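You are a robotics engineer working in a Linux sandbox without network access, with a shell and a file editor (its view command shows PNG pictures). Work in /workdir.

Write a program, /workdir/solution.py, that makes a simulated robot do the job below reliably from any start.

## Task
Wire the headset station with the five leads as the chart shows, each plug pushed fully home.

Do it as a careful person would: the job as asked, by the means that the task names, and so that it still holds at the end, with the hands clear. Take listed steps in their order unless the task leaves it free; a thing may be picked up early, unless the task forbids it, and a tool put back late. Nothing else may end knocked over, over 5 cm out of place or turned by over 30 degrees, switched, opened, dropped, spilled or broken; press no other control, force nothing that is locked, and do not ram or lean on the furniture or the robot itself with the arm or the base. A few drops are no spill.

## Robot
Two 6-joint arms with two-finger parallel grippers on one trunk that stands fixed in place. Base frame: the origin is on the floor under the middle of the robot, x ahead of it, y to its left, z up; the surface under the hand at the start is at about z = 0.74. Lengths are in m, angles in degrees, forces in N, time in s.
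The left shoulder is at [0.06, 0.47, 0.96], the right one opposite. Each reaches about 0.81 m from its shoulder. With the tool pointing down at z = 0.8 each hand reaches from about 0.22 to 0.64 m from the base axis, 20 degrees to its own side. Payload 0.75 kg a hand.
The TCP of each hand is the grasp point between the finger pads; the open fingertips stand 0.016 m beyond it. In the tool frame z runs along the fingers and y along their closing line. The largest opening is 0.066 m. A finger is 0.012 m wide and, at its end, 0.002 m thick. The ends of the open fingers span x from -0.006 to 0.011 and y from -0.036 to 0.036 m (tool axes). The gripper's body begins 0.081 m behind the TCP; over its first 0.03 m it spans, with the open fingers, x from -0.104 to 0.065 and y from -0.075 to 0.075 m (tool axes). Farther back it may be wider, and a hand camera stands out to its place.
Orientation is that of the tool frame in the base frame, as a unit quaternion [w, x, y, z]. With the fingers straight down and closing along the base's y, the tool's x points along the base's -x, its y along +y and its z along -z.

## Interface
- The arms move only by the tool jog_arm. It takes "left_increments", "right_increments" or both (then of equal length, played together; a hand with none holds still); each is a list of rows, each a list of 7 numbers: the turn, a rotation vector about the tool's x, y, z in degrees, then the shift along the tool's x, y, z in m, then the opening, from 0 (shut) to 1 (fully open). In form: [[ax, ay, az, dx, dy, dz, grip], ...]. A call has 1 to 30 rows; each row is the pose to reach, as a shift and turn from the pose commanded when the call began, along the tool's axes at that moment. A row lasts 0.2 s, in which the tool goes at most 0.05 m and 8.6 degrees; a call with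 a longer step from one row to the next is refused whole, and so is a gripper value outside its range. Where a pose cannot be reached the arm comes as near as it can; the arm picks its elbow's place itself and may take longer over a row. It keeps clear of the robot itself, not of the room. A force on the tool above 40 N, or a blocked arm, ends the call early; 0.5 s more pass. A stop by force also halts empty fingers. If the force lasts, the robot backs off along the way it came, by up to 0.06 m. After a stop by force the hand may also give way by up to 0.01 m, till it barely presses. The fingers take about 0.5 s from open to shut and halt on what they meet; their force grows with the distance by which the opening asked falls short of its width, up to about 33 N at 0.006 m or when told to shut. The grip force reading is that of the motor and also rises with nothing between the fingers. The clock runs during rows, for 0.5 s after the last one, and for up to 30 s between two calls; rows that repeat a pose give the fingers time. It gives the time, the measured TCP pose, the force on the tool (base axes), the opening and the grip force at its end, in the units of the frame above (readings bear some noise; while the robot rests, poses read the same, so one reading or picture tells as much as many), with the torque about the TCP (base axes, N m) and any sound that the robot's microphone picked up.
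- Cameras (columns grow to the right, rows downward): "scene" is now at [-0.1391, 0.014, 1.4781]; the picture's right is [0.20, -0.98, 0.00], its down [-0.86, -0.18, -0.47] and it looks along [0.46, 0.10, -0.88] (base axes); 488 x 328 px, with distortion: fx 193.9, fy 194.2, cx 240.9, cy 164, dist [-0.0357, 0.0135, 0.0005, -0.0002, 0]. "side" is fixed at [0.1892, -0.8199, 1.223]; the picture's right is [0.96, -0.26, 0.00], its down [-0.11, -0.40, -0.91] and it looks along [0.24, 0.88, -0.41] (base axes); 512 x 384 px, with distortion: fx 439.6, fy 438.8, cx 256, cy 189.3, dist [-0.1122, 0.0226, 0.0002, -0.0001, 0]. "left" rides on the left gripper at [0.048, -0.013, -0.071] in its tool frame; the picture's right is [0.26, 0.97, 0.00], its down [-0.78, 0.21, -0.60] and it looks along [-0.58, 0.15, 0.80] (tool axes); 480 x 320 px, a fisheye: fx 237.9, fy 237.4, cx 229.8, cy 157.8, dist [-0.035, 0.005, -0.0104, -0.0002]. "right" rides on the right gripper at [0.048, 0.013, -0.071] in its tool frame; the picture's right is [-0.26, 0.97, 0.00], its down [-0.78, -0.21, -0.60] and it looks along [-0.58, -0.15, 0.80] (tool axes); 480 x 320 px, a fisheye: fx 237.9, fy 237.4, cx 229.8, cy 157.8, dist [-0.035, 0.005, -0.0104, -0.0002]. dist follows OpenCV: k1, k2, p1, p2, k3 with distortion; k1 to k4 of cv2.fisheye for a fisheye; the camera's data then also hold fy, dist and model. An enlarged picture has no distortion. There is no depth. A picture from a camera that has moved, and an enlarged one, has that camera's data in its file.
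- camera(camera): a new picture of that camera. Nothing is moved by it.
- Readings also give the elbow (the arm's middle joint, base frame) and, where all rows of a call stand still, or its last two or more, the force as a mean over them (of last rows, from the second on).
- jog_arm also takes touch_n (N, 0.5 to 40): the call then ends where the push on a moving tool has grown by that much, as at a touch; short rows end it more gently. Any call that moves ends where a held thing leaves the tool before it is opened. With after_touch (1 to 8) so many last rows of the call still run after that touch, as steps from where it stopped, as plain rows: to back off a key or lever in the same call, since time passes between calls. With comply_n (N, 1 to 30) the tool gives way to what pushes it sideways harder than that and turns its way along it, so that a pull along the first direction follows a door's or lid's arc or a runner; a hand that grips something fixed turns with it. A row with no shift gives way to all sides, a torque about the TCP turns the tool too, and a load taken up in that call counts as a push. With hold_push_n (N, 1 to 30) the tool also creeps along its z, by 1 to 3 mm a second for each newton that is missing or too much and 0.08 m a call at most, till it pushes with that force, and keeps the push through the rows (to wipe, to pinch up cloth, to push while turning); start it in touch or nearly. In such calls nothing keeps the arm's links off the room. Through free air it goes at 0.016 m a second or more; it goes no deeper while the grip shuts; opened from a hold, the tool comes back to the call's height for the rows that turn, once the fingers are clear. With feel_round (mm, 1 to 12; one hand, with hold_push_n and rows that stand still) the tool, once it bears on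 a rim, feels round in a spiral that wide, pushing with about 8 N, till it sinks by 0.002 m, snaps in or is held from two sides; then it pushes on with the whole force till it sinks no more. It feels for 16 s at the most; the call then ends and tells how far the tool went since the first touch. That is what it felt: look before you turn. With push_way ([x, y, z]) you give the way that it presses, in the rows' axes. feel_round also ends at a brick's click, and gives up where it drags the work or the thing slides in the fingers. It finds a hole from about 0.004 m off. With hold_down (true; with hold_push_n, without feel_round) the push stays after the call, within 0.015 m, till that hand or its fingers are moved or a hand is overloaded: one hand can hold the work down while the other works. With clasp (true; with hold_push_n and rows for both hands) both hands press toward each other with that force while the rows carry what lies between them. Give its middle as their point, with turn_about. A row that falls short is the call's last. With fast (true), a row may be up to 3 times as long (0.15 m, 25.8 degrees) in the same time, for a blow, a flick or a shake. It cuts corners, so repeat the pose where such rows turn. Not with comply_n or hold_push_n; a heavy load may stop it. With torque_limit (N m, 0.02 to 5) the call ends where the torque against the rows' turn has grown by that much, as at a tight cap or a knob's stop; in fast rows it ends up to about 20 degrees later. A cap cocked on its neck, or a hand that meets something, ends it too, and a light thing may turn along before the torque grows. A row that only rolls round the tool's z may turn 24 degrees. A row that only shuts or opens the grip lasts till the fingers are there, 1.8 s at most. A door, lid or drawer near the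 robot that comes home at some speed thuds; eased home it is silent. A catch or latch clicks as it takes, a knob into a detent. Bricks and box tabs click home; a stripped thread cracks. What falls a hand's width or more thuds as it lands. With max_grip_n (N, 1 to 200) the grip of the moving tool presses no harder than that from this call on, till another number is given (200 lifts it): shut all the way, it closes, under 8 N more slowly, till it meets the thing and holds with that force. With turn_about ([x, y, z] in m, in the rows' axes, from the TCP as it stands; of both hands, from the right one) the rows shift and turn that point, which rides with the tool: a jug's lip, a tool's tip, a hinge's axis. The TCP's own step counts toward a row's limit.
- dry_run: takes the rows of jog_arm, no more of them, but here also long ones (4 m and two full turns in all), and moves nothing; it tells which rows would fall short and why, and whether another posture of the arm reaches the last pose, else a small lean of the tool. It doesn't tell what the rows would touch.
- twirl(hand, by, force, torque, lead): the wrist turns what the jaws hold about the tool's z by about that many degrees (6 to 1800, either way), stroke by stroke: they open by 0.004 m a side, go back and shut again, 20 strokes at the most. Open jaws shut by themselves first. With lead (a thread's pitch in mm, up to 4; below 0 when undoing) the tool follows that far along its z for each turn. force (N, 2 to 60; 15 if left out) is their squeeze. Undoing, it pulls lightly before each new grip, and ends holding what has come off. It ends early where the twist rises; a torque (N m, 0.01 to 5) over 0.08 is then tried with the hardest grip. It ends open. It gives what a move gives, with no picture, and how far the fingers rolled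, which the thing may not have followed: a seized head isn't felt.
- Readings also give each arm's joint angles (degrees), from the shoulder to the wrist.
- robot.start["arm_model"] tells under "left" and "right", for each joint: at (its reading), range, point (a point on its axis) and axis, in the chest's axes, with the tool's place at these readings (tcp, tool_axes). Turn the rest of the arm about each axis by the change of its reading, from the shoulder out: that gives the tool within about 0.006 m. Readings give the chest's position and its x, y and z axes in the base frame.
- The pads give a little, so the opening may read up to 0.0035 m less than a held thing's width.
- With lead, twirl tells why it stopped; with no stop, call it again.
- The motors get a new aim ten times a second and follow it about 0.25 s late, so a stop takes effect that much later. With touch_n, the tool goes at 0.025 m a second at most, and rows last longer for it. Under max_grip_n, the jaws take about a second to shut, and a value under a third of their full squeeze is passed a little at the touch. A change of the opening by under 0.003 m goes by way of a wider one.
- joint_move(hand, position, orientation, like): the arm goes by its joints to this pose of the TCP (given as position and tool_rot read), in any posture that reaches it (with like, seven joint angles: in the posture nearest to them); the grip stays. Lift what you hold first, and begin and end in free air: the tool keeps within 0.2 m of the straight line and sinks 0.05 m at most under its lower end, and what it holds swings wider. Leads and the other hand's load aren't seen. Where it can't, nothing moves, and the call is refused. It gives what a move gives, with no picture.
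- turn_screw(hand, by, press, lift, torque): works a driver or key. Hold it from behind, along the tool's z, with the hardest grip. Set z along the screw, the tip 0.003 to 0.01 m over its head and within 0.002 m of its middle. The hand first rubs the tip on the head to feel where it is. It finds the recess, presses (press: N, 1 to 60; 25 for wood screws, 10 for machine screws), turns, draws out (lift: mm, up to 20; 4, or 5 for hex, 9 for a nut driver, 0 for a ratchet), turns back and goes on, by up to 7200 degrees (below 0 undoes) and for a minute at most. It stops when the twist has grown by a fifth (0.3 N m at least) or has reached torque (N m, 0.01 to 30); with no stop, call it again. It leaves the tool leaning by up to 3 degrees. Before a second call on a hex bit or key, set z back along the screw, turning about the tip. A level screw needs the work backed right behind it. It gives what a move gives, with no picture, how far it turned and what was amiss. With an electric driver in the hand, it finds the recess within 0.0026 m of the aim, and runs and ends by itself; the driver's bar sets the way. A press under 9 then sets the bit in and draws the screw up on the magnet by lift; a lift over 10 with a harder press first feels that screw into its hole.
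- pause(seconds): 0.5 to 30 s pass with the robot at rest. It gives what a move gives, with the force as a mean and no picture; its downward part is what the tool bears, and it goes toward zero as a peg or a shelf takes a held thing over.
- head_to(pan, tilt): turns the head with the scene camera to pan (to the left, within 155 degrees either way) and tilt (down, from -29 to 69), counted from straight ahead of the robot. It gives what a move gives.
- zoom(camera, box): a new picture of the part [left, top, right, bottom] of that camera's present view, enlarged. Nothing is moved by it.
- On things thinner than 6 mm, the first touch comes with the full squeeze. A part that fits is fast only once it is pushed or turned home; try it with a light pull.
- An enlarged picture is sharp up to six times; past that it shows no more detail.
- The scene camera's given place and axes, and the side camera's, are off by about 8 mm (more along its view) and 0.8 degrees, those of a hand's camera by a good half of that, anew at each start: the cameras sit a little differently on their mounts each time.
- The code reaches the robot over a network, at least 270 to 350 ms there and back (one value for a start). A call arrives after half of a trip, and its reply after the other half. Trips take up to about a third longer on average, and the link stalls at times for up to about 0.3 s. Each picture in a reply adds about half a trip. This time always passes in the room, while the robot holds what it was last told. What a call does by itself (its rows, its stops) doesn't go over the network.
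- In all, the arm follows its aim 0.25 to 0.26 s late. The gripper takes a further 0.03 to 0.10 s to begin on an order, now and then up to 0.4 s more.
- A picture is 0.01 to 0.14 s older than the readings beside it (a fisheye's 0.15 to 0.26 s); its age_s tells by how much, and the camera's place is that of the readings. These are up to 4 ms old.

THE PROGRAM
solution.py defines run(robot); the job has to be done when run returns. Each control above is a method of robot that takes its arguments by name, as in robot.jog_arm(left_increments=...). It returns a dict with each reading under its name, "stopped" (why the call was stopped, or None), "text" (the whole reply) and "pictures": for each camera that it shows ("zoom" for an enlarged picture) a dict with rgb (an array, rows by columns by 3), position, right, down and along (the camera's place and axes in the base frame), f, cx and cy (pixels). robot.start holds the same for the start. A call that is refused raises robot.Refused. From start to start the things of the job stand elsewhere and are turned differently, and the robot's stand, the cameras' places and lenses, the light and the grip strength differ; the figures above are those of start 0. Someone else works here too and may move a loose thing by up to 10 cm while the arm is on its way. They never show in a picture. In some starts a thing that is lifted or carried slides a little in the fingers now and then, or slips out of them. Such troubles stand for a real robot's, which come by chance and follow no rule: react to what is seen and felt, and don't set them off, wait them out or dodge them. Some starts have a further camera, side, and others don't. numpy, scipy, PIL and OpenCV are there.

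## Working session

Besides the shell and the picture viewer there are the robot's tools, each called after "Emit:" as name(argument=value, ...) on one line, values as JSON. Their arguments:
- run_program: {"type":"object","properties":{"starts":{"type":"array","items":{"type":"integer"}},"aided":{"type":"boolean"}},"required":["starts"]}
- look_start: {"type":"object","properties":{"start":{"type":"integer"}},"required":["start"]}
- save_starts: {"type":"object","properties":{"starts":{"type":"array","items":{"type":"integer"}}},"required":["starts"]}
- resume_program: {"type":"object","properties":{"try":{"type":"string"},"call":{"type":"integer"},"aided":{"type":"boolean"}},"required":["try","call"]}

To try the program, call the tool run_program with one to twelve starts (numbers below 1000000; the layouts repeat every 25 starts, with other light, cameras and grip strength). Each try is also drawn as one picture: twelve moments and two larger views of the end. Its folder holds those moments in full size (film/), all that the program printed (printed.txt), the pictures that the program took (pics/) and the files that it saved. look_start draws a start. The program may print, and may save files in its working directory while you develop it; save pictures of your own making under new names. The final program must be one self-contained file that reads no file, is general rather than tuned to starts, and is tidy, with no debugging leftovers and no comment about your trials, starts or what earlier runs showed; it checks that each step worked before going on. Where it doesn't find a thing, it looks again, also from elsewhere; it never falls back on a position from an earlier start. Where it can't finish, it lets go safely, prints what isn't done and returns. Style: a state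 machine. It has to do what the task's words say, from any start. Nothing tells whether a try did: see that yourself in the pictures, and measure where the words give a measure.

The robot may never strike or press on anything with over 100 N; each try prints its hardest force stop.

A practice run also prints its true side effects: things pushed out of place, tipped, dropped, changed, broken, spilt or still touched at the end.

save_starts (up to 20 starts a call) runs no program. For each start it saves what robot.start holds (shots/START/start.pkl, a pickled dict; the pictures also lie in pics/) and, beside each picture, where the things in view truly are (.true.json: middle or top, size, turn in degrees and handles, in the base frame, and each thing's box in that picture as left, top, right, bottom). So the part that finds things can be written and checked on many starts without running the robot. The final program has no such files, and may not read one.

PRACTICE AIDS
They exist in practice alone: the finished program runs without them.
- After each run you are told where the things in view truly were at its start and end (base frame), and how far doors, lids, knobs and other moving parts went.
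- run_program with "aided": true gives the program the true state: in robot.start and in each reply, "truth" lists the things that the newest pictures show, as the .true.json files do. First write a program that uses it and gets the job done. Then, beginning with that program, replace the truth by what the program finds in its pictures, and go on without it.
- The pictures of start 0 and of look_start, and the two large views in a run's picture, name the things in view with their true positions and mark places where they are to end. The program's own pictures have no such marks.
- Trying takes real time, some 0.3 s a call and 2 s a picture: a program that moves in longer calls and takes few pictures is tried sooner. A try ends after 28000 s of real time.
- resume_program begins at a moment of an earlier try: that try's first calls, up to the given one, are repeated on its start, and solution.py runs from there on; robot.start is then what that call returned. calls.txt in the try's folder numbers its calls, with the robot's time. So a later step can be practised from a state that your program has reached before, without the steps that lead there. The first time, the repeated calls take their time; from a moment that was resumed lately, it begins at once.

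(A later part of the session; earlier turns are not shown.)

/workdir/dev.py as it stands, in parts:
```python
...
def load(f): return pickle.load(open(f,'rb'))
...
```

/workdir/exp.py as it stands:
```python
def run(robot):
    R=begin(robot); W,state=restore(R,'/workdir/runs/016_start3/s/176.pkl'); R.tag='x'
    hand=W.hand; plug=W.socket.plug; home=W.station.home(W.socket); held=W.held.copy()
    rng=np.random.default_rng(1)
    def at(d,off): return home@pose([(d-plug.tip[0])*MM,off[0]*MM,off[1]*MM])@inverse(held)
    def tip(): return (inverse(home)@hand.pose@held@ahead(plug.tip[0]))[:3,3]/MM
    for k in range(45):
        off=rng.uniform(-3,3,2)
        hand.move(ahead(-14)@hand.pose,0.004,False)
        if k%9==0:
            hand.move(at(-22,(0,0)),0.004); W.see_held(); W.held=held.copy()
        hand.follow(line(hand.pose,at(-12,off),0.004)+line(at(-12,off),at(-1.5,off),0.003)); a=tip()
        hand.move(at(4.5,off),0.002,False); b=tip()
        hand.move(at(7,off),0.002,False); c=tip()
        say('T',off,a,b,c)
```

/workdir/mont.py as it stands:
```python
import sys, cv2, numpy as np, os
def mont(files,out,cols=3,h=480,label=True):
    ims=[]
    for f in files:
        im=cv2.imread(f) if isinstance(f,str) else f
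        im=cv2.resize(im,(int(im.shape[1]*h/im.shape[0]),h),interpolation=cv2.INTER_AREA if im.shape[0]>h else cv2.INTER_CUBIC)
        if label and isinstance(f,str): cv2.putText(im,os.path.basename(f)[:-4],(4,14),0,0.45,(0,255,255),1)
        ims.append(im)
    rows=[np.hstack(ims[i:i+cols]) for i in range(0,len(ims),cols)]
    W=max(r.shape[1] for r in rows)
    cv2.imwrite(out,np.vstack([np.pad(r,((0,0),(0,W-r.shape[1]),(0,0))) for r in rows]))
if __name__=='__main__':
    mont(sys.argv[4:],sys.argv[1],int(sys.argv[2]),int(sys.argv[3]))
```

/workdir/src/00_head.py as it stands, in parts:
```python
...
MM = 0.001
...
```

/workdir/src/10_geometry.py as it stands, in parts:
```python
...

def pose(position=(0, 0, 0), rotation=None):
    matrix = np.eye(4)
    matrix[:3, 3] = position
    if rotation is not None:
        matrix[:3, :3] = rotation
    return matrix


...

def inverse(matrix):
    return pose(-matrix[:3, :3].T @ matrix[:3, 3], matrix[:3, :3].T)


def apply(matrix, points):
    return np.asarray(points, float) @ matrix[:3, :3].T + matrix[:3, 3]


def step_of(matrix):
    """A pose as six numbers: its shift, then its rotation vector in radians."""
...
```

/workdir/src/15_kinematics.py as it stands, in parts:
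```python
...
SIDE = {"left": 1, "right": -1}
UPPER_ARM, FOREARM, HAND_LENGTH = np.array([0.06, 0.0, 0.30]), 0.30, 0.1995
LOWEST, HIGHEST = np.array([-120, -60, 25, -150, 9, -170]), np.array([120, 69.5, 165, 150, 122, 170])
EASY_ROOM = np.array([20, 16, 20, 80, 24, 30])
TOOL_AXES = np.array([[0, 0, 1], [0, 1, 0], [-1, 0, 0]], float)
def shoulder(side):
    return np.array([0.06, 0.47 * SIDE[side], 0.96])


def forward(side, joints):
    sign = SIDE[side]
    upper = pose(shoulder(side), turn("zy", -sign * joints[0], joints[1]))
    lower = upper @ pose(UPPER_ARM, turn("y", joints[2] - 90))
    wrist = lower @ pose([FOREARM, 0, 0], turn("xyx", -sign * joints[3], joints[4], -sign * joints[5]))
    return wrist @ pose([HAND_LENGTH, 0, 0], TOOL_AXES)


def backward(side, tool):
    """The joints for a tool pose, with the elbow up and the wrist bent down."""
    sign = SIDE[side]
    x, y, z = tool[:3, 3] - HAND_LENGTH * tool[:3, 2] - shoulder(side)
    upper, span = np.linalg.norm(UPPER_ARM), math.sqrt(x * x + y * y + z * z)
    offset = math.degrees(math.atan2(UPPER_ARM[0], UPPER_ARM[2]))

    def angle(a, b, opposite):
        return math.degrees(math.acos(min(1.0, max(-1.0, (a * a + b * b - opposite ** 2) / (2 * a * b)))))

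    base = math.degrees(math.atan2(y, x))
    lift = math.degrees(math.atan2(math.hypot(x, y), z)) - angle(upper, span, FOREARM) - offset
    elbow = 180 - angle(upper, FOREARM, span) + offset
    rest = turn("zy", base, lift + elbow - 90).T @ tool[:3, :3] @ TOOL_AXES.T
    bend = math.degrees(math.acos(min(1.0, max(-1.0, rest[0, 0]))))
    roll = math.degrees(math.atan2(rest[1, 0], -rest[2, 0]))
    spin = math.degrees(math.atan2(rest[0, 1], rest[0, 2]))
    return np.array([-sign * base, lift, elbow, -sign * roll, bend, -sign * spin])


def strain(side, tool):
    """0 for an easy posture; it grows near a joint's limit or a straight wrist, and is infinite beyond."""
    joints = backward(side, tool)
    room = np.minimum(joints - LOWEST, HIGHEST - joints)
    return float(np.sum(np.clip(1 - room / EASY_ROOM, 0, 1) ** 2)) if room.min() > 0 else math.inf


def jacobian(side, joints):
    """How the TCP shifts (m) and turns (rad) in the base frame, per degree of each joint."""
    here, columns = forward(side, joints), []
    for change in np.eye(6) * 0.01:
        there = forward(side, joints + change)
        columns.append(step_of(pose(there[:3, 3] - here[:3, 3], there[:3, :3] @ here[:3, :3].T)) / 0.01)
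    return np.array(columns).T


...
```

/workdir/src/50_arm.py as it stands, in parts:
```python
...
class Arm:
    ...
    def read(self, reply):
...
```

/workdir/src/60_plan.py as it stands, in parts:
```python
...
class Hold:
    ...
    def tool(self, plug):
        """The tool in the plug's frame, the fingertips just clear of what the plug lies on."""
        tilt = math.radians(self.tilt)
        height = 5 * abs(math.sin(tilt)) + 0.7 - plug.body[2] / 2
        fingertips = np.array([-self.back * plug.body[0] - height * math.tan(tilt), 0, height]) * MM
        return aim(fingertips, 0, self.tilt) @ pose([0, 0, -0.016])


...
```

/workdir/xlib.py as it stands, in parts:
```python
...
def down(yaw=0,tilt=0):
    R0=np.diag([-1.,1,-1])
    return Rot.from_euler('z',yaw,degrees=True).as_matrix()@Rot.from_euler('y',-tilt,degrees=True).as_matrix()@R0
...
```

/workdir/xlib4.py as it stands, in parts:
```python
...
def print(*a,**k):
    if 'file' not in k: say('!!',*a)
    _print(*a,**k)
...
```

```bash
cd /workdir; grep -B4 -e "no such plug" -e "no longer" runs/016_start*/out.txt | grep -e 'lying ' -e '!!' | cut -c10-190 | sed 's/  */ /g'; R=runs/016_start; python3 mont.py tmp/m.png 3 420 ${R}0/v/030*_o.jpg ${R}3/v/088*_o.jpg ${R}3/v/139*_o.jpg ${R}6/v/039*_o.jpg ${R}14/v/094*_o.jpg ${R}6/v/128*n*.jpg
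```

```text
start0/out.txt- lying 34 HDMI 0.75 97 [498.3 109.5 746.8 1.5 -2.5 27.3] OK true black plug d[7.1 6.2 0. ] yaw 0 tilt 90
start0/out.txt-[95 t218 r136] grasp black lead, mini computer VIDEO Hold(side='right', tilt=42, back=0.72) cost 1.48 spot None lying [498.3 109.5 746. ] 27
start0/out.txt:!! black lead, mini computer VIDEO: the plug is no longer there
start14/out.txt- lying 84 HDMI 0.64 95 [453.3 75.6 750.2 0. -1. 20.9] OK true black plug d[ 2.4 -9.1 0.9] yaw -5 tilt 90
start14/out.txt-[265 t574 r433] grasp black lead, link unit VIDEO Hold(side='right', tilt=39, back=0.55) cost 0.50 spot None lying [453.3 75.6 749.9] 21
start14/out.txt- lying 85 HDMI 0.37 99 [445.4 73.3 750.1 0.9 -3.3 20. ] NO true black plug d[ -5.6 -11.2 0.2] yaw -6 tilt 90
start14/out.txt:!! black lead, link unit VIDEO: the plug is no longer there
start14/out.txt- lying 89 USB-C 0.69 47 [517.8 89.7 736.7 0.4 -0.2 10.1] NO true white plug d[23. 7.1 -7.3] yaw 0 tilt 90
start14/out.txt- lying 89 USB-C 0.70 75 [497. 43.9 777.1 0.3 -0.5 2.3] NO true white plug d[-8. 7.3 32. ] yaw -1 tilt 90
start14/out.txt:!! white lead, charger INPUT: no such plug where it seemed to lie
start14/out.txt- lying 102 USB-C 0.68 59 [507.7 40.8 746.6 -0. 0.2 3.8] OK true white plug d[3.7 0.8 1.7] yaw -3 tilt 90
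start14/out.txt-[307 t675 r484] grasp white lead, charger INPUT Hold(side='left', tilt=18, back=0.55) cost 0.17 spot None lying [507.7 40.8 746.7] 4
start14/out.txt- lying 103 USB-C 0.72 124 [498.1 40.4 765.4 -0.4 8.1 6.1] NO true white plug d[-5.7 -0.2 22.5] yaw -1 tilt 90
start14/out.txt:!! white lead, charger INPUT: the plug is no longer there
start3/out.txt- lying 83 HDMI 0.45 52 [336.3 133.9 739.9 0.1 -0. 78.6] NO true black plug d[ -0.9 -15.8 -7.1] yaw -8 tilt 86
start3/out.txt- lying 83 HDMI 0.50 45 [327.4 77.7 743.8 -0. -0.1 -95.1] NO true black plug d[ -5.2 -40.4 -3.3] yaw 178 tilt 86
start3/out.txt:!! black lead, link unit VIDEO: no such plug where it seemed to lie
start3/out.txt- lying 92 USB-C 0.73 42 [383.5 109.2 747.7 0.1 -0.4 7.1] NO true white plug d[ 2.6 -6.6 3.5] yaw -5 tilt 90
start3/out.txt- lying 92 USB-C 0.74 43 [387.4 92.8 751.2 -0.2 0.3 7. ] NO true white plug d[-0.5 -7. 6.3] yaw -10 tilt 90
start3/out.txt:!! white lead, charger INPUT: no such plug where it seemed to lie
start3/out.txt- lying 95 USB-C 0.71 80 [376.5 99.8 774. -0.1 0.4 12.7] NO true white plug d[-11.2 -1.5 29.1] yaw -4 tilt 90
start3/out.txt- lying 95 USB-C 0.59 46 [390.7 119. 747.8 -0.1 -0.1 8.6] NO true white plug d[9.9 2.7 3.8] yaw -3 tilt 90
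start3/out.txt- lying 95 USB-C 0.33 31 [344.1 118.2 747.1 0.4 -0.1 171.7] NO true white plug d[-7. 2. 3.] yaw 160 tilt 90
start3/out.txt:!! white lead, charger INPUT: no such plug where it seemed to lie
start6/out.txt-[401 t902 r619] sight_socket blue lead, mini computer USB Hold(side='left', tilt=21, back=0.55) cost 0.35 spot [360. 20.] lying [482.5 65.4 739.4] -16
start6/out.txt- lying 128 USB-A 0.47 55 [475.1 25.6 744.7 -0.3 0.5 58. ] NO true blue plug d[-52.4 -27. -23.1] yaw 57 tilt 89
start6/out.txt- lying 128 USB-A 0.23 12 [ 439.7 -23.1 746.1 0.1 0.1 -127.4] NO true blue plug d[ 50.5 -53.4 -2.9] yaw 134 tilt 90
start6/out.txt:!! blue lead, mini computer USB: no such plug where it seemed to lie
start6/out.txt- lying 131 USB-A 0.52 51 [480.2 59.3 747. 0. 0.8 -14.1] NO true black plug d[-53.4 -25.8 -20.8] yaw -17 tilt 90
start6/out.txt- lying 131 USB-A 0.56 35 [463.7 -5.5 747.5 -0.3 -0.2 -99.5] NO true blue plug d[-52.7 -28.8 -20.6] yaw -101 tilt 89
start6/out.txt- lying 131 USB-A 0.53 45 [422.2 88.2 750.2 0.5 0.5 -90.4] NO true blue plug d[23.3 61.2 1.4] yaw 171 tilt 90
start6/out.txt:!! blue lead, mini computer USB: no such plug where it seemed to lie
start6/out.txt-[414 t939 r640] sight_socket blue lead, mini computer USB Hold(side='left', tilt=21, back=0.55) cost 0.34 spot [360. 20.] lying [475. 58.6 741. ] -20
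start6/out.txt- lying 135 USB-A 0.50 51 [486.6 24.9 741.1 -0. 0. 48.1] NO true blue plug d[-43.1 -27. -26.9] yaw 47 tilt 89
start6/out.txt- lying 135 USB-A 0.58 37 [ 443.9 -28.1 742.8 0.4 0.4 -124.1] NO true blue plug d[ 53.9 -57.8 -6.1] yaw 137 tilt 90
start6/out.txt:!! blue lead, mini computer USB: no such plug where it seemed to lie
start6/out.txt-[422 t962 r654] sight_socket blue lead, mini computer USB Hold(side='left', tilt=18, back=0.55) cost 0.27 spot [360. 20.] lying [399. 43.7 742. ] -31
start6/out.txt- lying 139 USB-A 0.73 65 [414.6 52.3 735.3 -0.3 1. 82.8] NO true blue plug d[ 13.6 -6.6 -13.4] yaw -16 tilt 90
start6/out.txt- lying 139 USB-A 0.36 20 [491.4 17.9 744.7 0.5 -0.5 79.6] NO true blue plug d[-30.5 -37.8 -23.5] yaw 79 tilt 89
start6/out.txt:!! blue lead, mini computer USB: no such plug where it seemed to lie
start6/out.txt- lying 144 USB-A 0.57 60 [401.7 36. 736.6 -0.7 -1.1 -81.6] NO true blue plug d[ 0.4 8.8 -13.8] yaw 106 tilt 94
start6/out.txt- lying 144 USB-A 0.48 32 [421.1 73.2 748.6 0.2 0.2 -37.1] NO true blue plug d[ 9.3 39.8 -1.3] yaw 151 tilt 94
start6/out.txt- lying 144 USB-A 0.60 46 [472.4 60.3 745.2 0.2 -0. -24. ] NO true blue plug d[58.8 23.8 -4.8] yaw 164 tilt 94
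start6/out.txt:!! blue lead, mini computer USB: no such plug where it seemed to lie
start6/out.txt- lying 147 USB-A 0.70 65 [474.2 71.1 742.6 0.1 -0.6 -10. ] OK true black plug d[-59.5 -15.2 -25.6] yaw -13 tilt 90
start6/out.txt-[441 t1021 r689] sight_socket blue lead, mini computer USB Hold(side='left', tilt=21, back=0.55) cost 0.35 spot [360. 20.] lying [474.2 71.1 742.4] -10
start6/out.txt- lying 148 USB-A 0.35 26 [456. 9.8 745.1 0. -0.1 85.9] NO true blue plug d[ 55.9 -49.1 -3.9] yaw -13 tilt 90
start6/out.txt:!! blue lead, mini computer USB: no such plug where it seemed to lie[ WARN:0@0.024] global loadsave.cpp:275 findDecoder imread_('runs/016_start6/v/128*n*.jpg'): can't open/read file: check file path/integrity
Traceback (most recent call last):
  File "/workdir/mont.py", line 13, in <module>
    mont(sys.argv[4:],sys.argv[1],int(sys.argv[2]),int(sys.argv[3]))
    ~~~~^^^^^^^^^^^^^^^^^^^^^^^^^^^^^^^^^^^^^^^^^^^^^^^^^^^^^^^^^^^^
  File "/workdir/mont.py", line 6, in mont
    im=cv2.resize(im,(int(im.shape[1]*h/im.shape[0]),h),interpolation=cv2.INTER_AREA if im.shape[0]>h else cv2.INTER_CUBIC)
                          ^^^^^^^^
AttributeError: 'NoneType' object has no attribute 'shape'
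```

View /workdir/tmp/m.png

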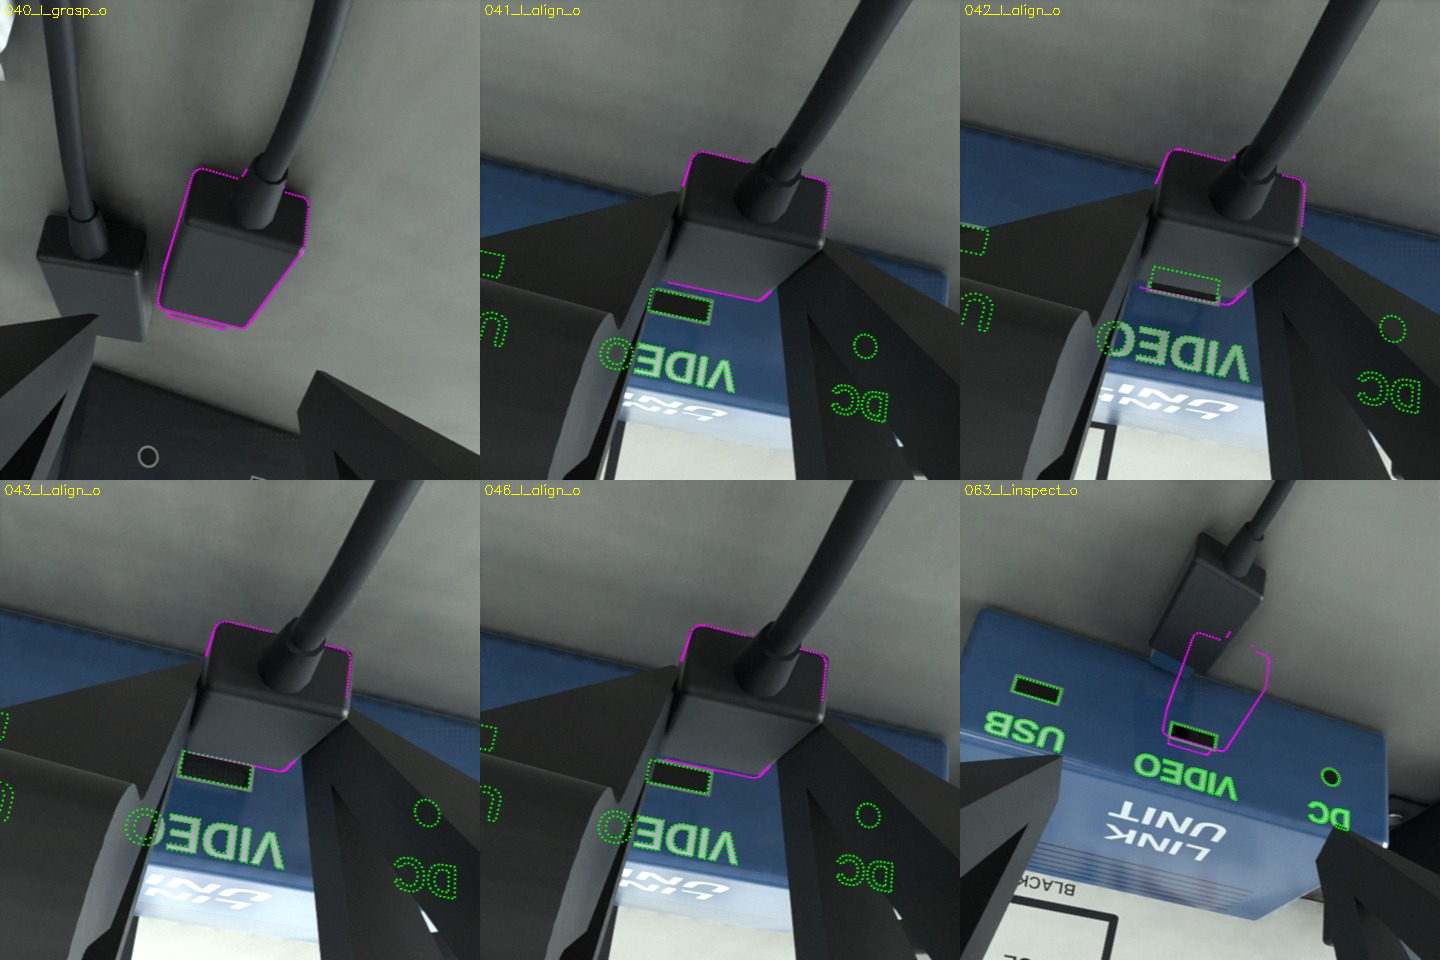

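```bash
cd /workdir; R=runs/016_start; python3 mont.py tmp/m.png 4 360 ${R}3/v/088*_o.jpg ${R}3/v/139*_o.jpg ${R}6/v/039*_o.jpg ${R}14/v/094*_o.jpg ${R}6/v/131*_o.jpg ${R}6/v/139*_o.jpg ${R}3/v/083*_o.jpg ${R}3/v/095*_o.jpg ${R}14/v/085*_o.jpg ${R}14/v/089*_o.jpg ${R}0/v/035*p.jpg ${R}6/v/129*y.jpg || rm tmp/m.png
```

```text
(no output)
```

View /workdir/tmp/m.png

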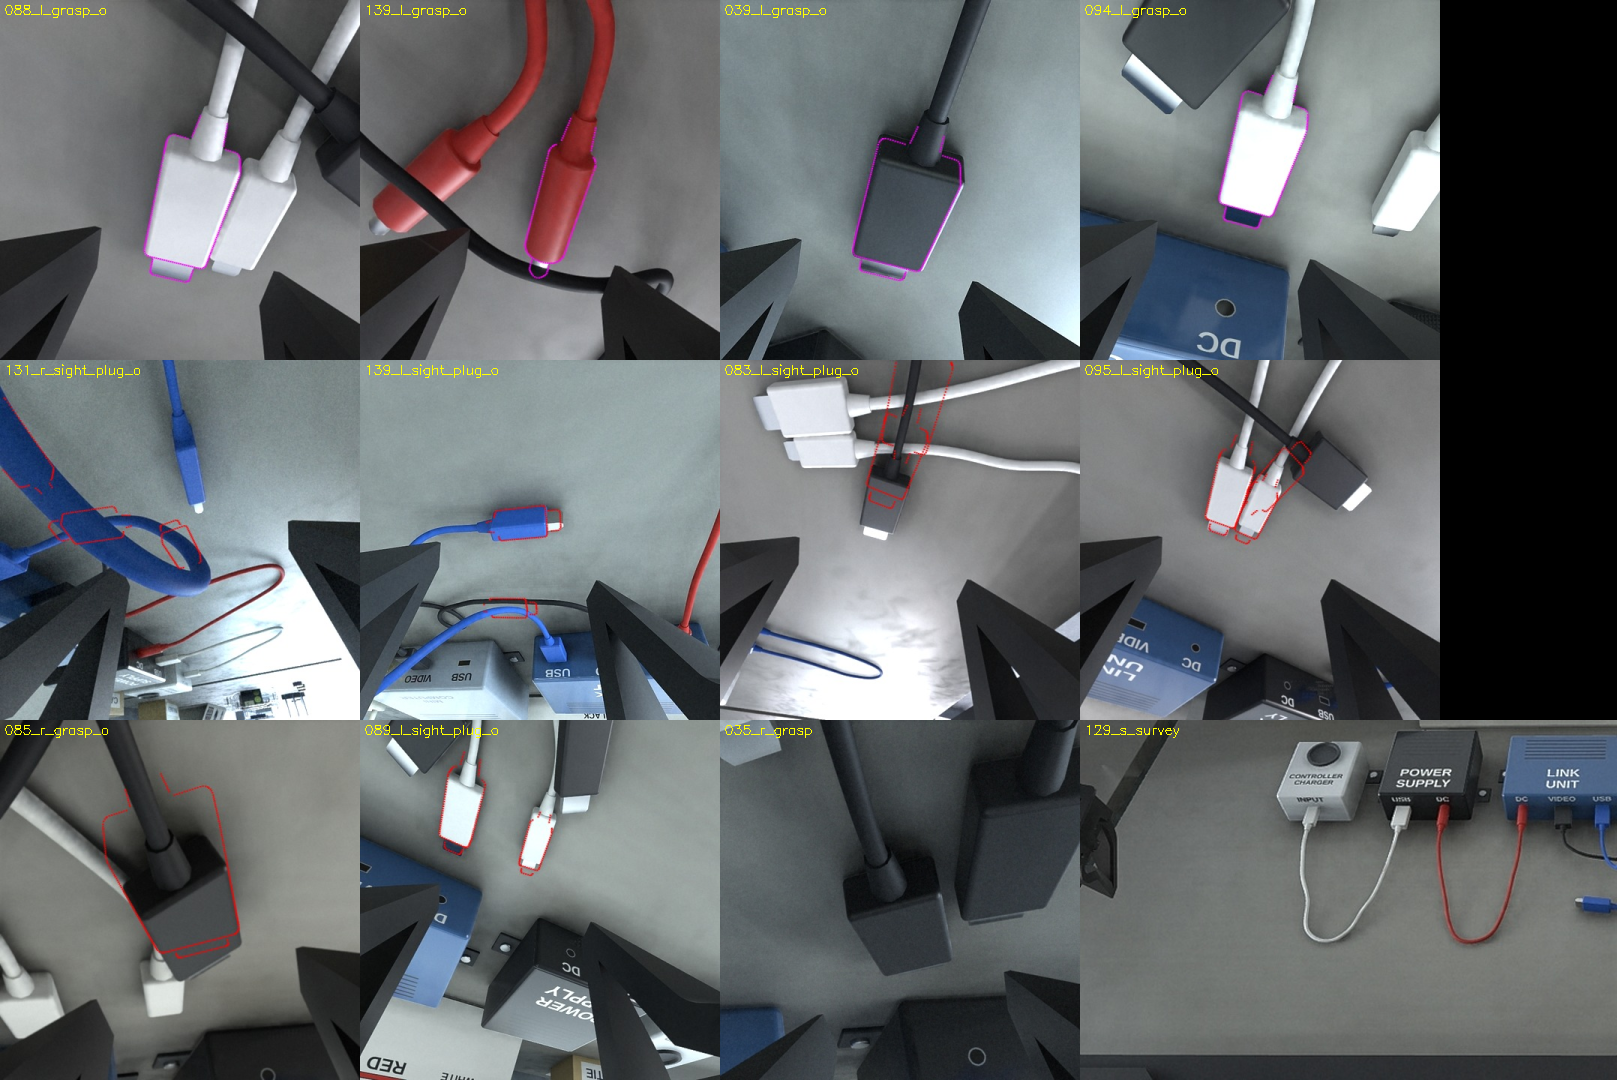

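```bash
cd /workdir
cp -r src tmp/src_016
python3 - <<'EOF'
import re
p='src/10_geometry.py'; s=open(p).read()
a=s.index('def pose(position'); b=s.index('def inverse')
s=s[:a]+'''def pose(position=(0, 0, 0), rotation=np.eye(3)):
    """One pose, or an array of them."""
    matrix = np.zeros(np.broadcast_shapes(np.shape(position)[:-1], np.shape(rotation)[:-2]) + (4, 4))
    matrix[..., :3, :3], matrix[..., :3, 3], matrix[..., 3, 3] = rotation, position, 1
    return matrix


def turn(axes, *degrees):
    """A rotation about the named axes, each turned along with those before it; or an array of them."""
    matrix = np.eye(3)
    for axis, angle in zip(axes, map(np.radians, degrees)):
        still, a, b = {"x": (0, 1, 2), "y": (1, 2, 0), "z": (2, 0, 1)}[axis]
        single = np.zeros(np.shape(angle) + (3, 3))
        single[..., still, still] = 1
        single[..., a, a] = single[..., b, b] = np.cos(angle)
        single[..., a, b], single[..., b, a] = -np.sin(angle), np.sin(angle)
        matrix = matrix @ single
    return matrix


def ahead(millimetres):
    return pose([millimetres * MM, 0, 0])


def up(millimetres):
    return pose([0, 0, millimetres * MM])


'''+s[b:]
s=s.replace('''def apply(matrix, points):
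    return np.asarray(points, float) @ matrix[:3, :3].T + matrix[:3, 3]
''','''def apply(matrix, points):
    if matrix.ndim == 3:
        return points @ matrix[:, :3, :3].transpose(0, 2, 1) + matrix[:, None, :3, 3]
    return np.asarray(points, float) @ matrix[:3, :3].T + matrix[:3, 3]
''')
open(p,'w').write(s)
p='src/15_kinematics.py'; s=open(p).read()
a=s.index('def backward'); b=s.index('def jacobian')
s=s[:a]+'''def backward(side, tool):
    """The joints for a tool pose, or an array of them, with the elbow up and the wrist bent down."""
    def slope(rise, run):
        return np.degrees(np.arctan2(rise, run))

    def corner(a, b, opposite):
        return np.degrees(np.arccos(np.clip((a * a + b * b - opposite ** 2) / (2 * a * b), -1, 1)))

    x, y, z = np.moveaxis(tool[..., :3, 3] - HAND_LENGTH * tool[..., :3, 2] - shoulder(side), -1, 0)
    upper, span, offset = np.linalg.norm(UPPER_ARM), np.sqrt(x * x + y * y + z * z), slope(*UPPER_ARM[::2])
    base = slope(y, x)
    lift = slope(np.hypot(x, y), z) - corner(upper, span, FOREARM) - offset
    elbow = 180 - corner(upper, FOREARM, span) + offset
    rest = turn("yz", 90 - lift - elbow, -base) @ tool[..., :3, :3] @ TOOL_AXES.T
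    bend = np.degrees(np.arccos(np.clip(rest[..., 0, 0], -1, 1)))
    roll, spin = slope(rest[..., 1, 0], -rest[..., 2, 0]), slope(rest[..., 0, 1], rest[..., 0, 2])
    return np.stack([-SIDE[side] * base, lift, elbow, -SIDE[side] * roll, bend, -SIDE[side] * spin], axis=-1)


def strain(side, tool):
    """0 for an easy posture; it grows near a joint's limit or a straight wrist, and is infinite beyond."""
    joints = backward(side, tool)
    room = np.minimum(joints - LOWEST, HIGHEST - joints)
    return np.where(room > 0, np.clip(1 - room / EASY_ROOM, 0, 1) ** 2, np.inf).sum(axis=-1)


'''+s[b:]
open(p,'w').write(s)
EOF
python3 - <<'EOF'
exec(open('/workdir/dev.py').read())
q=np.array([50,40,80,-20,45,60.]); print(backward('left',forward('left',q)),backward('right',np.array([forward('right',q)]*2)),strain('left',forward('left',q)))
t=time.time()
for i in range(1000): strain('left',forward('left',q))
print(time.time()-t)
st=pickle.load(open('/workdir/shots/0/start.pkl','rb')); print([ (j['range']) for j in st['arm_model']['left']['joints']] if 'joints' in st['arm_model']['left'] else st['arm_model']['left'])
EOF
grep -h -o "out of reach[^']*" runs/016_start14/out.txt | head -2; grep -h "stopped in" runs/016_start6/out.txt | cut -c1-330 | head -3
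```

```text
[ 50.  40.  80. -20.  45.  60.] [[ 50.  40.  80. -20.  45.  60.]
 [ 50.  40.  80. -20.  45.  60.]] 0.0
0.10423064231872559
{'at': [43.29, 18.96, 0.0, 81.59, 0.07, 80.27, 43.25], 'range': [[-175.0, 175.0], [-104.0, 70.0], [0.0, 0.0], [2.0, 178.0], [-175.0, 175.0], [-105.0, 126.0], [-175.0, 175.0]], 'point': [[0.06, 0.47, -0.048], [0.06, 0.47, 0.0], [0.06, 0.47, 0.0], [0.1719, 0.3645, 0.2644], [0.3151, 0.2297, 0.2278], [0.3866, 0.1623, 0.2095], [0.3855, 0.1633, 0.1047]], 'axis': [[0.0, 0.0, -1.0], [0.6857, 0.7279, 0.0], [0.0, 0.0, 0.0], [0.6857, 0.7279, 0.0], [-0.7156, 0.6741, 0.183], [0.6855, 0.728, -0.0011], [0.0111, -0.0089, 0.9999]], 'slides': [False, False, False, False, False, False, False], 'tcp': [0.3845, 0.1641, 0.0097], 'tool_axes': [[-0.9999, -0.0004, 0.0103], [-0.0003, 1.0, 0.009], [-0.0103, 0.0089, -0.9999]]}
out of reach, approached as far as the arm can: row 3 (row 3: joint 2 at its end (1 is at the shoulder); short by 0.003 m and 0.0 degrees)
out of reach, approached as far as the arm can: row 4 (row 4: joint 2 at its end (1 is at the shoulder); short by 0.004 m and 0.0 degrees)
   >> 181 jog_arm stopped in row 5 (right hand): the force on the tool passed its limit at 40 N (the readings are from after the stop); the commanded pose is now the measured one ['stopped in row 5 (right hand): the force on the tool passed its limit at 40 N (the readings are from after the stop); the commanded pose is now the m
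   >> 182 jog_arm stopped in row 4 (right hand): the force on the tool passed its limit at 40 N (the readings are from after the stop); the commanded pose is now the measured one ['stopped in row 4 (right hand): the force on the tool passed its limit at 40 N (the readings are from after the stop); the commanded pose is now the m
   >> 184 jog_arm stopped in row 4 (right hand): the force on the tool passed its limit at 40 N (the readings are from after the stop); the commanded pose is now the measured one ['stopped in row 4 (right hand): the force on the tool passed its limit at 40 N (the readings are from after the stop); the commanded pose is now the m
```

```bash
cd /workdir; wc -l src/*.py xlib4.py dev.py exp.py; cat src/00_head.py src/10_geometry.py src/15_kinematics.py src/20_view.py
```

```text
   13 src/00_head.py
   82 src/10_geometry.py
   78 src/15_kinematics.py
  177 src/20_view.py
   19 src/25_glyphs.py
  158 src/30_faces.py
   39 src/35_hand.py
  114 src/40_plugs.py
  105 src/42_station.py
  124 src/45_table.py
  117 src/50_arm.py
   67 src/55_cameras.py
  107 src/60_plan.py
  406 src/70_wiring.py
    2 src/90_run.py
  118 xlib4.py
   24 dev.py
   15 exp.py
 1765 total
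import functools
import itertools
import math
from collections import Counter
from dataclasses import dataclass

import cv2
import numpy as np
from scipy.spatial.transform import Rotation

MM = 0.001
EDGE_NOISE = 2.0      # pixels; generous, as neighbouring edge points err together

# ---------------------------------------------------------------------------------------------
# Poses: 4 x 4 matrices, lengths in metres
# ---------------------------------------------------------------------------------------------

def pose(position=(0, 0, 0), rotation=np.eye(3)):
    """One pose, or an array of them."""
    matrix = np.zeros(np.broadcast_shapes(np.shape(position)[:-1], np.shape(rotation)[:-2]) + (4, 4))
    matrix[..., :3, :3], matrix[..., :3, 3], matrix[..., 3, 3] = rotation, position, 1
    return matrix


def turn(axes, *degrees):
    """A rotation about the named axes, each turned along with those before it; or an array of them."""
    matrix = np.eye(3)
    for axis, angle in zip(axes, map(np.radians, degrees)):
        still, a, b = {"x": (0, 1, 2), "y": (1, 2, 0), "z": (2, 0, 1)}[axis]
        single = np.zeros(np.shape(angle) + (3, 3))
        single[..., still, still] = 1
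        single[..., a, a] = single[..., b, b] = np.cos(angle)
        single[..., a, b], single[..., b, a] = -np.sin(angle), np.sin(angle)
        matrix = matrix @ single
    return matrix


def ahead(millimetres):
    return pose([millimetres * MM, 0, 0])


def up(millimetres):
    return pose([0, 0, millimetres * MM])


def inverse(matrix):
    return pose(-matrix[:3, :3].T @ matrix[:3, 3], matrix[:3, :3].T)


def apply(matrix, points):
    if matrix.ndim == 3:
        return points @ matrix[:, :3, :3].transpose(0, 2, 1) + matrix[:, None, :3, 3]
    return np.asarray(points, float) @ matrix[:3, :3].T + matrix[:3, 3]


def step_of(matrix):
    """A pose as six numbers: its shift, then its rotation vector in radians."""
    return np.concatenate([matrix[:3, 3], Rotation.from_matrix(matrix[:3, :3]).as_rotvec()])


def pose_of(step):
    return pose(step[:3], Rotation.from_rotvec(step[3:]).as_matrix())


def unit(vectors):
    vectors = np.asarray(vectors, float)
    return vectors / np.maximum(np.linalg.norm(vectors, axis=-1, keepdims=True), 1e-12)


def heading(matrix):
    """The direction of a pose's x axis seen from above, in degrees."""
    return math.degrees(math.atan2(matrix[1, 0], matrix[0, 0]))


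def levelled(matrix):
    return pose(matrix[:3, 3], turn("z", heading(matrix)))


def distance(one, other):
    return float(np.linalg.norm(one[:3, 3] - other[:3, 3]))


def box(xs, ys, zs):
    return np.array(list(itertools.product(xs, ys, zs)), float)


def wrapped(degrees):
    return (degrees + 180.0) % 360.0 - 180.0


def spread(millimetres, degrees):
    """Standard deviations of a pose step, from shifts in mm and turns in degrees."""
    return np.concatenate([np.broadcast_to(millimetres, 3) * MM, np.radians(np.broadcast_to(degrees, 3))])


# ---------------------------------------------------------------------------------------------
# The arms' kinematics. Joints, in degrees: base, shoulder, elbow, forearm roll, wrist, wrist roll
# ---------------------------------------------------------------------------------------------

SIDE = {"left": 1, "right": -1}
UPPER_ARM, FOREARM, HAND_LENGTH = np.array([0.06, 0.0, 0.30]), 0.30, 0.1995
LOWEST, HIGHEST = np.array([-120, -60, 25, -150, 9, -170]), np.array([120, 69.5, 165, 150, 122, 170])
EASY_ROOM = np.array([20, 16, 20, 80, 24, 30])
TOOL_AXES = np.array([[0, 0, 1], [0, 1, 0], [-1, 0, 0]], float)


def shoulder(side):
    return np.array([0.06, 0.47 * SIDE[side], 0.96])


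def forward(side, joints):
    sign = SIDE[side]
    upper = pose(shoulder(side), turn("zy", -sign * joints[0], joints[1]))
    lower = upper @ pose(UPPER_ARM, turn("y", joints[2] - 90))
    wrist = lower @ pose([FOREARM, 0, 0], turn("xyx", -sign * joints[3], joints[4], -sign * joints[5]))
    return wrist @ pose([HAND_LENGTH, 0, 0], TOOL_AXES)


def backward(side, tool):
    """The joints for a tool pose, or an array of them, with the elbow up and the wrist bent down."""
    def slope(rise, run):
        return np.degrees(np.arctan2(rise, run))

    def corner(a, b, opposite):
        return np.degrees(np.arccos(np.clip((a * a + b * b - opposite ** 2) / (2 * a * b), -1, 1)))

    x, y, z = np.moveaxis(tool[..., :3, 3] - HAND_LENGTH * tool[..., :3, 2] - shoulder(side), -1, 0)
    upper, span, offset = np.linalg.norm(UPPER_ARM), np.sqrt(x * x + y * y + z * z), slope(*UPPER_ARM[::2])
    base = slope(y, x)
    lift = slope(np.hypot(x, y), z) - corner(upper, span, FOREARM) - offset
    elbow = 180 - corner(upper, FOREARM, span) + offset
    rest = turn("yz", 90 - lift - elbow, -base) @ tool[..., :3, :3] @ TOOL_AXES.T
    bend = np.degrees(np.arccos(np.clip(rest[..., 0, 0], -1, 1)))
    roll, spin = slope(rest[..., 1, 0], -rest[..., 2, 0]), slope(rest[..., 0, 1], rest[..., 0, 2])
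    return np.stack([-SIDE[side] * base, lift, elbow, -SIDE[side] * roll, bend, -SIDE[side] * spin], axis=-1)


def strain(side, tool):
    """0 for an easy posture; it grows near a joint's limit or a straight wrist, and is infinite beyond."""
    joints = backward(side, tool)
    room = np.minimum(joints - LOWEST, HIGHEST - joints)
    return np.where(room > 0, np.clip(1 - room / EASY_ROOM, 0, 1) ** 2, np.inf).sum(axis=-1)


def jacobian(side, joints):
    """How the TCP shifts (m) and turns (rad) in the base frame, per degree of each joint."""
    here, columns = forward(side, joints), []
    for change in np.eye(6) * 0.01:
        there = forward(side, joints + change)
        columns.append(step_of(pose(there[:3, 3] - here[:3, 3], there[:3, :3] @ here[:3, :3].T)) / 0.01)
    return np.array(columns).T


def line(start, end, shift=0.03, degrees=6.0):
    """Poses from start, left out, to end, in steps no longer than those given."""
    whole = step_of(inverse(start) @ end)
    count = math.ceil(max(np.linalg.norm(whole[:3]) / shift, math.degrees(np.linalg.norm(whole[3:])) / degrees, 1))
    return [start @ pose_of(whole * k / count) for k in range(1, count + 1)]


def sweep(side, start, end, shift):
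    """Like a line, but the tool turns as the joints take it: the wrist neither straightens nor wraps."""
    first, last = backward(side, start), backward(side, end)
    count = math.ceil(max(distance(start, end) / shift, np.abs(last - first).max() / 7.5, 1))
    return [pose(start[:3, 3] + share * (end - start)[:3, 3], forward(side, first + share * (last - first))[:3, :3])
            for share in np.arange(1, count + 1) / count]


def aim(position, yaw=0.0, tilt=0.0):
    """A tool pose: fingers down, leaning ahead by tilt, closing across the direction yaw."""
    return pose(position, turn("zy", yaw, -tilt) @ np.diag([-1.0, 1.0, -1.0]))


# ---------------------------------------------------------------------------------------------
# Pictures, and fitting a model's edges to them
# ---------------------------------------------------------------------------------------------

class View:
    """An enlarged picture. Points are given to it in its own frame: right, down, along."""

    def __init__(self, picture):
        self.rgb = np.asarray(picture["rgb"], np.float32)
        self.f, self.centre = float(picture["f"]), np.array([picture["cx"], picture["cy"]], float)
        u, _, vt = np.linalg.svd(np.array([picture["right"], picture["down"], picture["along"]], float).T)
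        self.pose = pose(picture["position"], u @ vt)
        self.height, self.width = self.rgb.shape[:2]
        self.smooth = cv2.GaussianBlur(self.rgb, (0, 0), 0.9)
        self.grey = self.smooth.mean(axis=2)
        self.hidden = np.zeros((self.height, self.width), np.uint8)

    def project(self, points):
        return self.f * points[..., :2] / np.maximum(points[..., 2:], 1e-3) + self.centre

    def ray(self, pixels):
        flat = (np.asarray(pixels, float) - self.centre) / self.f
        return np.concatenate([flat, np.ones(flat.shape[:-1] + (1,))], axis=-1)

    def pixels_of(self, points):
        """Where points of the base frame appear."""
        return self.project(apply(inverse(self.pose), points))

    def on_level(self, height, pixels=None):
        """The points of the base frame that pixels show on a level plane; by default, of all pixels."""
        if pixels is None:
            pixels = np.stack(np.meshgrid(np.arange(self.width), np.arange(self.height)), axis=-1)
        rays = self.ray(pixels) @ self.pose[:3, :3].T
        return self.pose[:3, 3] + rays * (height - self.pose[2, 3]) / np.minimum(rays[..., 2:], -1e-3)

    def hull(self, points):
        """The indices of those points that make their outline."""
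        return cv2.convexHull(self.project(points).astype(np.float32), returnPoints=False)[:, 0]

    def covered(self, solids, margin=0):
        """A mask of what the convex solids cover, widened by a margin in pixels."""
        mask = np.zeros_like(self.hidden)
        for points in solids:
            corners = np.round(np.clip(self.project(points)[self.hull(points)], -2e4, 2e4)).astype(np.int32)
            cv2.fillConvexPoly(mask, corners, 1)
            if margin >= 1:
                cv2.polylines(mask, [corners], True, 1, int(2 * margin))
        return mask

    def visible(self, pixels, hidden=None):
        hidden = self.hidden if hidden is None else hidden
        u, v = np.round(np.clip(pixels, -1e4, 1e4)).astype(int).reshape(-1, 2).T
        inside = (u >= 3) & (v >= 3) & (u < self.width - 3) & (v < self.height - 3)
        inside[inside] = hidden[v[inside], u[inside]] == 0
        return inside.reshape(pixels.shape[:-1])


def sample(image, pixels):
    grid = np.asarray(pixels, np.float32)
    return cv2.remap(image, grid[..., 0], grid[..., 1], cv2.INTER_LINEAR, borderMode=cv2.BORDER_REPLICATE)


@dataclass
class Edges:
    """Points on a model's edges, each with the edge's direction and a direction across it."""
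    points: np.ndarray
    along: np.ndarray
    across: np.ndarray
    sign: np.ndarray      # 1 or -1: the picture's value rises or falls across the edge; 0: either
    weight: np.ndarray

    def only(self, keep):
        return Edges(*(part[keep] for part in vars(self).values()))

    @staticmethod
    def join(parts):
        return Edges(*(np.concatenate(column) for column in zip(*(vars(part).values() for part in parts))))

    @staticmethod
    def around(corners, spacing, across, sign, weight=1.0):
        """The edges of a closed polygon; across(points, along) tells the way across each."""
        sides = np.roll(corners, -1, axis=0) - corners
        ends = np.cumsum(np.linalg.norm(sides, axis=1))
        marks = np.arange(spacing / 2, max(ends[-1], spacing), spacing)
        side = np.minimum(np.searchsorted(ends, marks), len(ends) - 1)
        along = unit(sides[side])
        points = corners[side] + sides[side] - along * (ends[side] - marks)[:, None]
        ones = np.ones(len(points))
        return Edges(points, along, across(points, along), sign * ones, weight * ones)


@dataclass
class Fit:
    pose: np.ndarray      # the model in the view's frame
    share: float          # of the edge points in view, the share that lies on an edge
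    count: int            # how many those are
    sigma: np.ndarray     # how well the picture alone fixes the pose


def seek_edges(view, image, placed, edges, reach):
    """Looks across each edge for the picture's own. Returns pixels, normals, offsets and contrasts."""
    points = apply(placed, edges.points)
    pixels = view.project(points)
    tangent = unit(view.project(points + 1e-4 * edges.along @ placed[:3, :3].T) - pixels)
    normal = tangent[:, ::-1] * [1, -1]
    side = view.project(points + 1e-4 * edges.across @ placed[:3, :3].T) - pixels
    normal *= np.where((normal * side).sum(axis=1) < 0, -1, 1)[:, None]
    steps = np.arange(-math.ceil(reach) - 2, math.ceil(reach) + 3)
    line = pixels[:, None] + steps[None, :, None] * normal[:, None]
    profile = sum(sample(image, line + shift * tangent[:, None]) for shift in (-2, 0, 2)) / 3
    slope = (profile[:, 2:] - profile[:, :-2]) / 2
    if slope.ndim == 3:
        signed = slope[..., 0] * edges.sign[:, None]
        either = np.linalg.norm(slope, axis=2)
        slope = np.where(edges.sign[:, None] == 0, either, np.where(signed > 0, either, 0))
    else:
        slope = np.where(edges.sign[:, None] == 0, np.abs(slope), slope * edges.sign[:, None])
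    before, here, after, offsets = slope[:, :-2], slope[:, 1:-1], slope[:, 2:], steps[2:-2]
    peaks = (here >= before) & (here > after) & view.visible(line[:, 2:-2])
    score = np.where(peaks, np.maximum(here, 0), 0) * np.exp(-0.5 * (offsets / (0.7 * reach)) ** 2)
    rows, best = np.arange(len(score)), score.argmax(axis=1)
    before, here, after = before[rows, best], here[rows, best], after[rows, best]
    fine = 0.5 * (before - after) / np.minimum(before - 2 * here + after, -1e-6)
    return pixels, normal, offsets[best] + np.clip(fine, -1, 1), np.where(score[rows, best] > 0, here, 0)


def fit_edges(view, image, model, start, expected, sigma, reaches):
    """Moves a model from a start onto the picture's edges, drawn toward an expected pose.

    model(pose) gives its Edges; sigma is the doubt of the expected pose in the model's own axes;
    reaches are how far to look in each round, in metres at the model.
    """
    placed, fit = start, Fit(start, 0.0, 0, np.full(6, np.inf))
    for reach in reaches:
        edges = model(placed)
        edges = edges.only(view.visible(view.project(apply(placed, edges.points))))
        if len(edges.points) < 12:
            return Fit(placed, 0.0, 0, np.full(6, np.inf))
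        scale = view.f / np.median(apply(placed, edges.points)[:, 2])
        reach = max(reach * scale, 2.5)
        pixels, normal, offset, contrast = seek_edges(view, image, placed, edges, reach)
        targets = pixels + normal * offset[:, None]
        typical = max(np.percentile(contrast, 70), 1.0)
        trust = edges.weight * np.clip(contrast / (0.4 * typical), 0, 1) ** 2
        for tolerance in (0.6 * reach, 0.35 * reach, 0.25 * reach):
            points = apply(placed, edges.points)
            error = ((targets - view.project(points)) * normal).sum(axis=1)
            weight = trust / (1 + (error / max(tolerance, 0.7)) ** 2) ** 2
            depth = points[:, 2:]
            pull = view.f / depth * np.hstack([normal, -(normal * points[:, :2]).sum(axis=1, keepdims=True) / depth])
            pull = pull @ placed[:3, :3]
            jacobian = np.hstack([pull, np.cross(edges.points, pull)])
            information = jacobian.T @ (jacobian * weight[:, None]) / EDGE_NOISE ** 2
            drift = step_of(inverse(expected) @ placed)
            gradient = jacobian.T @ (weight * error) / EDGE_NOISE ** 2 - drift / sigma ** 2
            placed = placed @ pose_of(np.linalg.solve(information + np.diag(sigma ** -2.0), gradient))
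        error = ((targets - view.project(apply(placed, edges.points))) * normal).sum(axis=1)
        good = (np.abs(error) < max(1.2, 0.15 * MM * scale)) & (contrast > 0.2 * typical)
        covariance = np.linalg.inv(information + np.diag(spread(1000, 180) ** -2.0))
        fit = Fit(placed, float(np.average(good, weights=edges.weight)), int(good.sum()), np.sqrt(np.diag(covariance)))
    return fit


def outline(view, placed, solid, hidden, sign, weight=1.0, spacing=3.0):
    """The edges of a convex solid's outline, about every so many pixels, where no mask hides them."""
    seen = apply(placed, solid)
    order = view.hull(seen)
    eye, middle = inverse(placed)[:3, 3], solid.mean(axis=0)

    def outward(points, along):
        across = unit(np.cross(points - eye, along))
        return across * np.sign(((points - middle) * across).sum(axis=1, keepdims=True))

    edges = Edges.around(solid[order], spacing * np.median(seen[:, 2]) / view.f, outward, sign, weight)
    return edges.only(view.visible(view.project(apply(placed, edges.points)), hidden))
```

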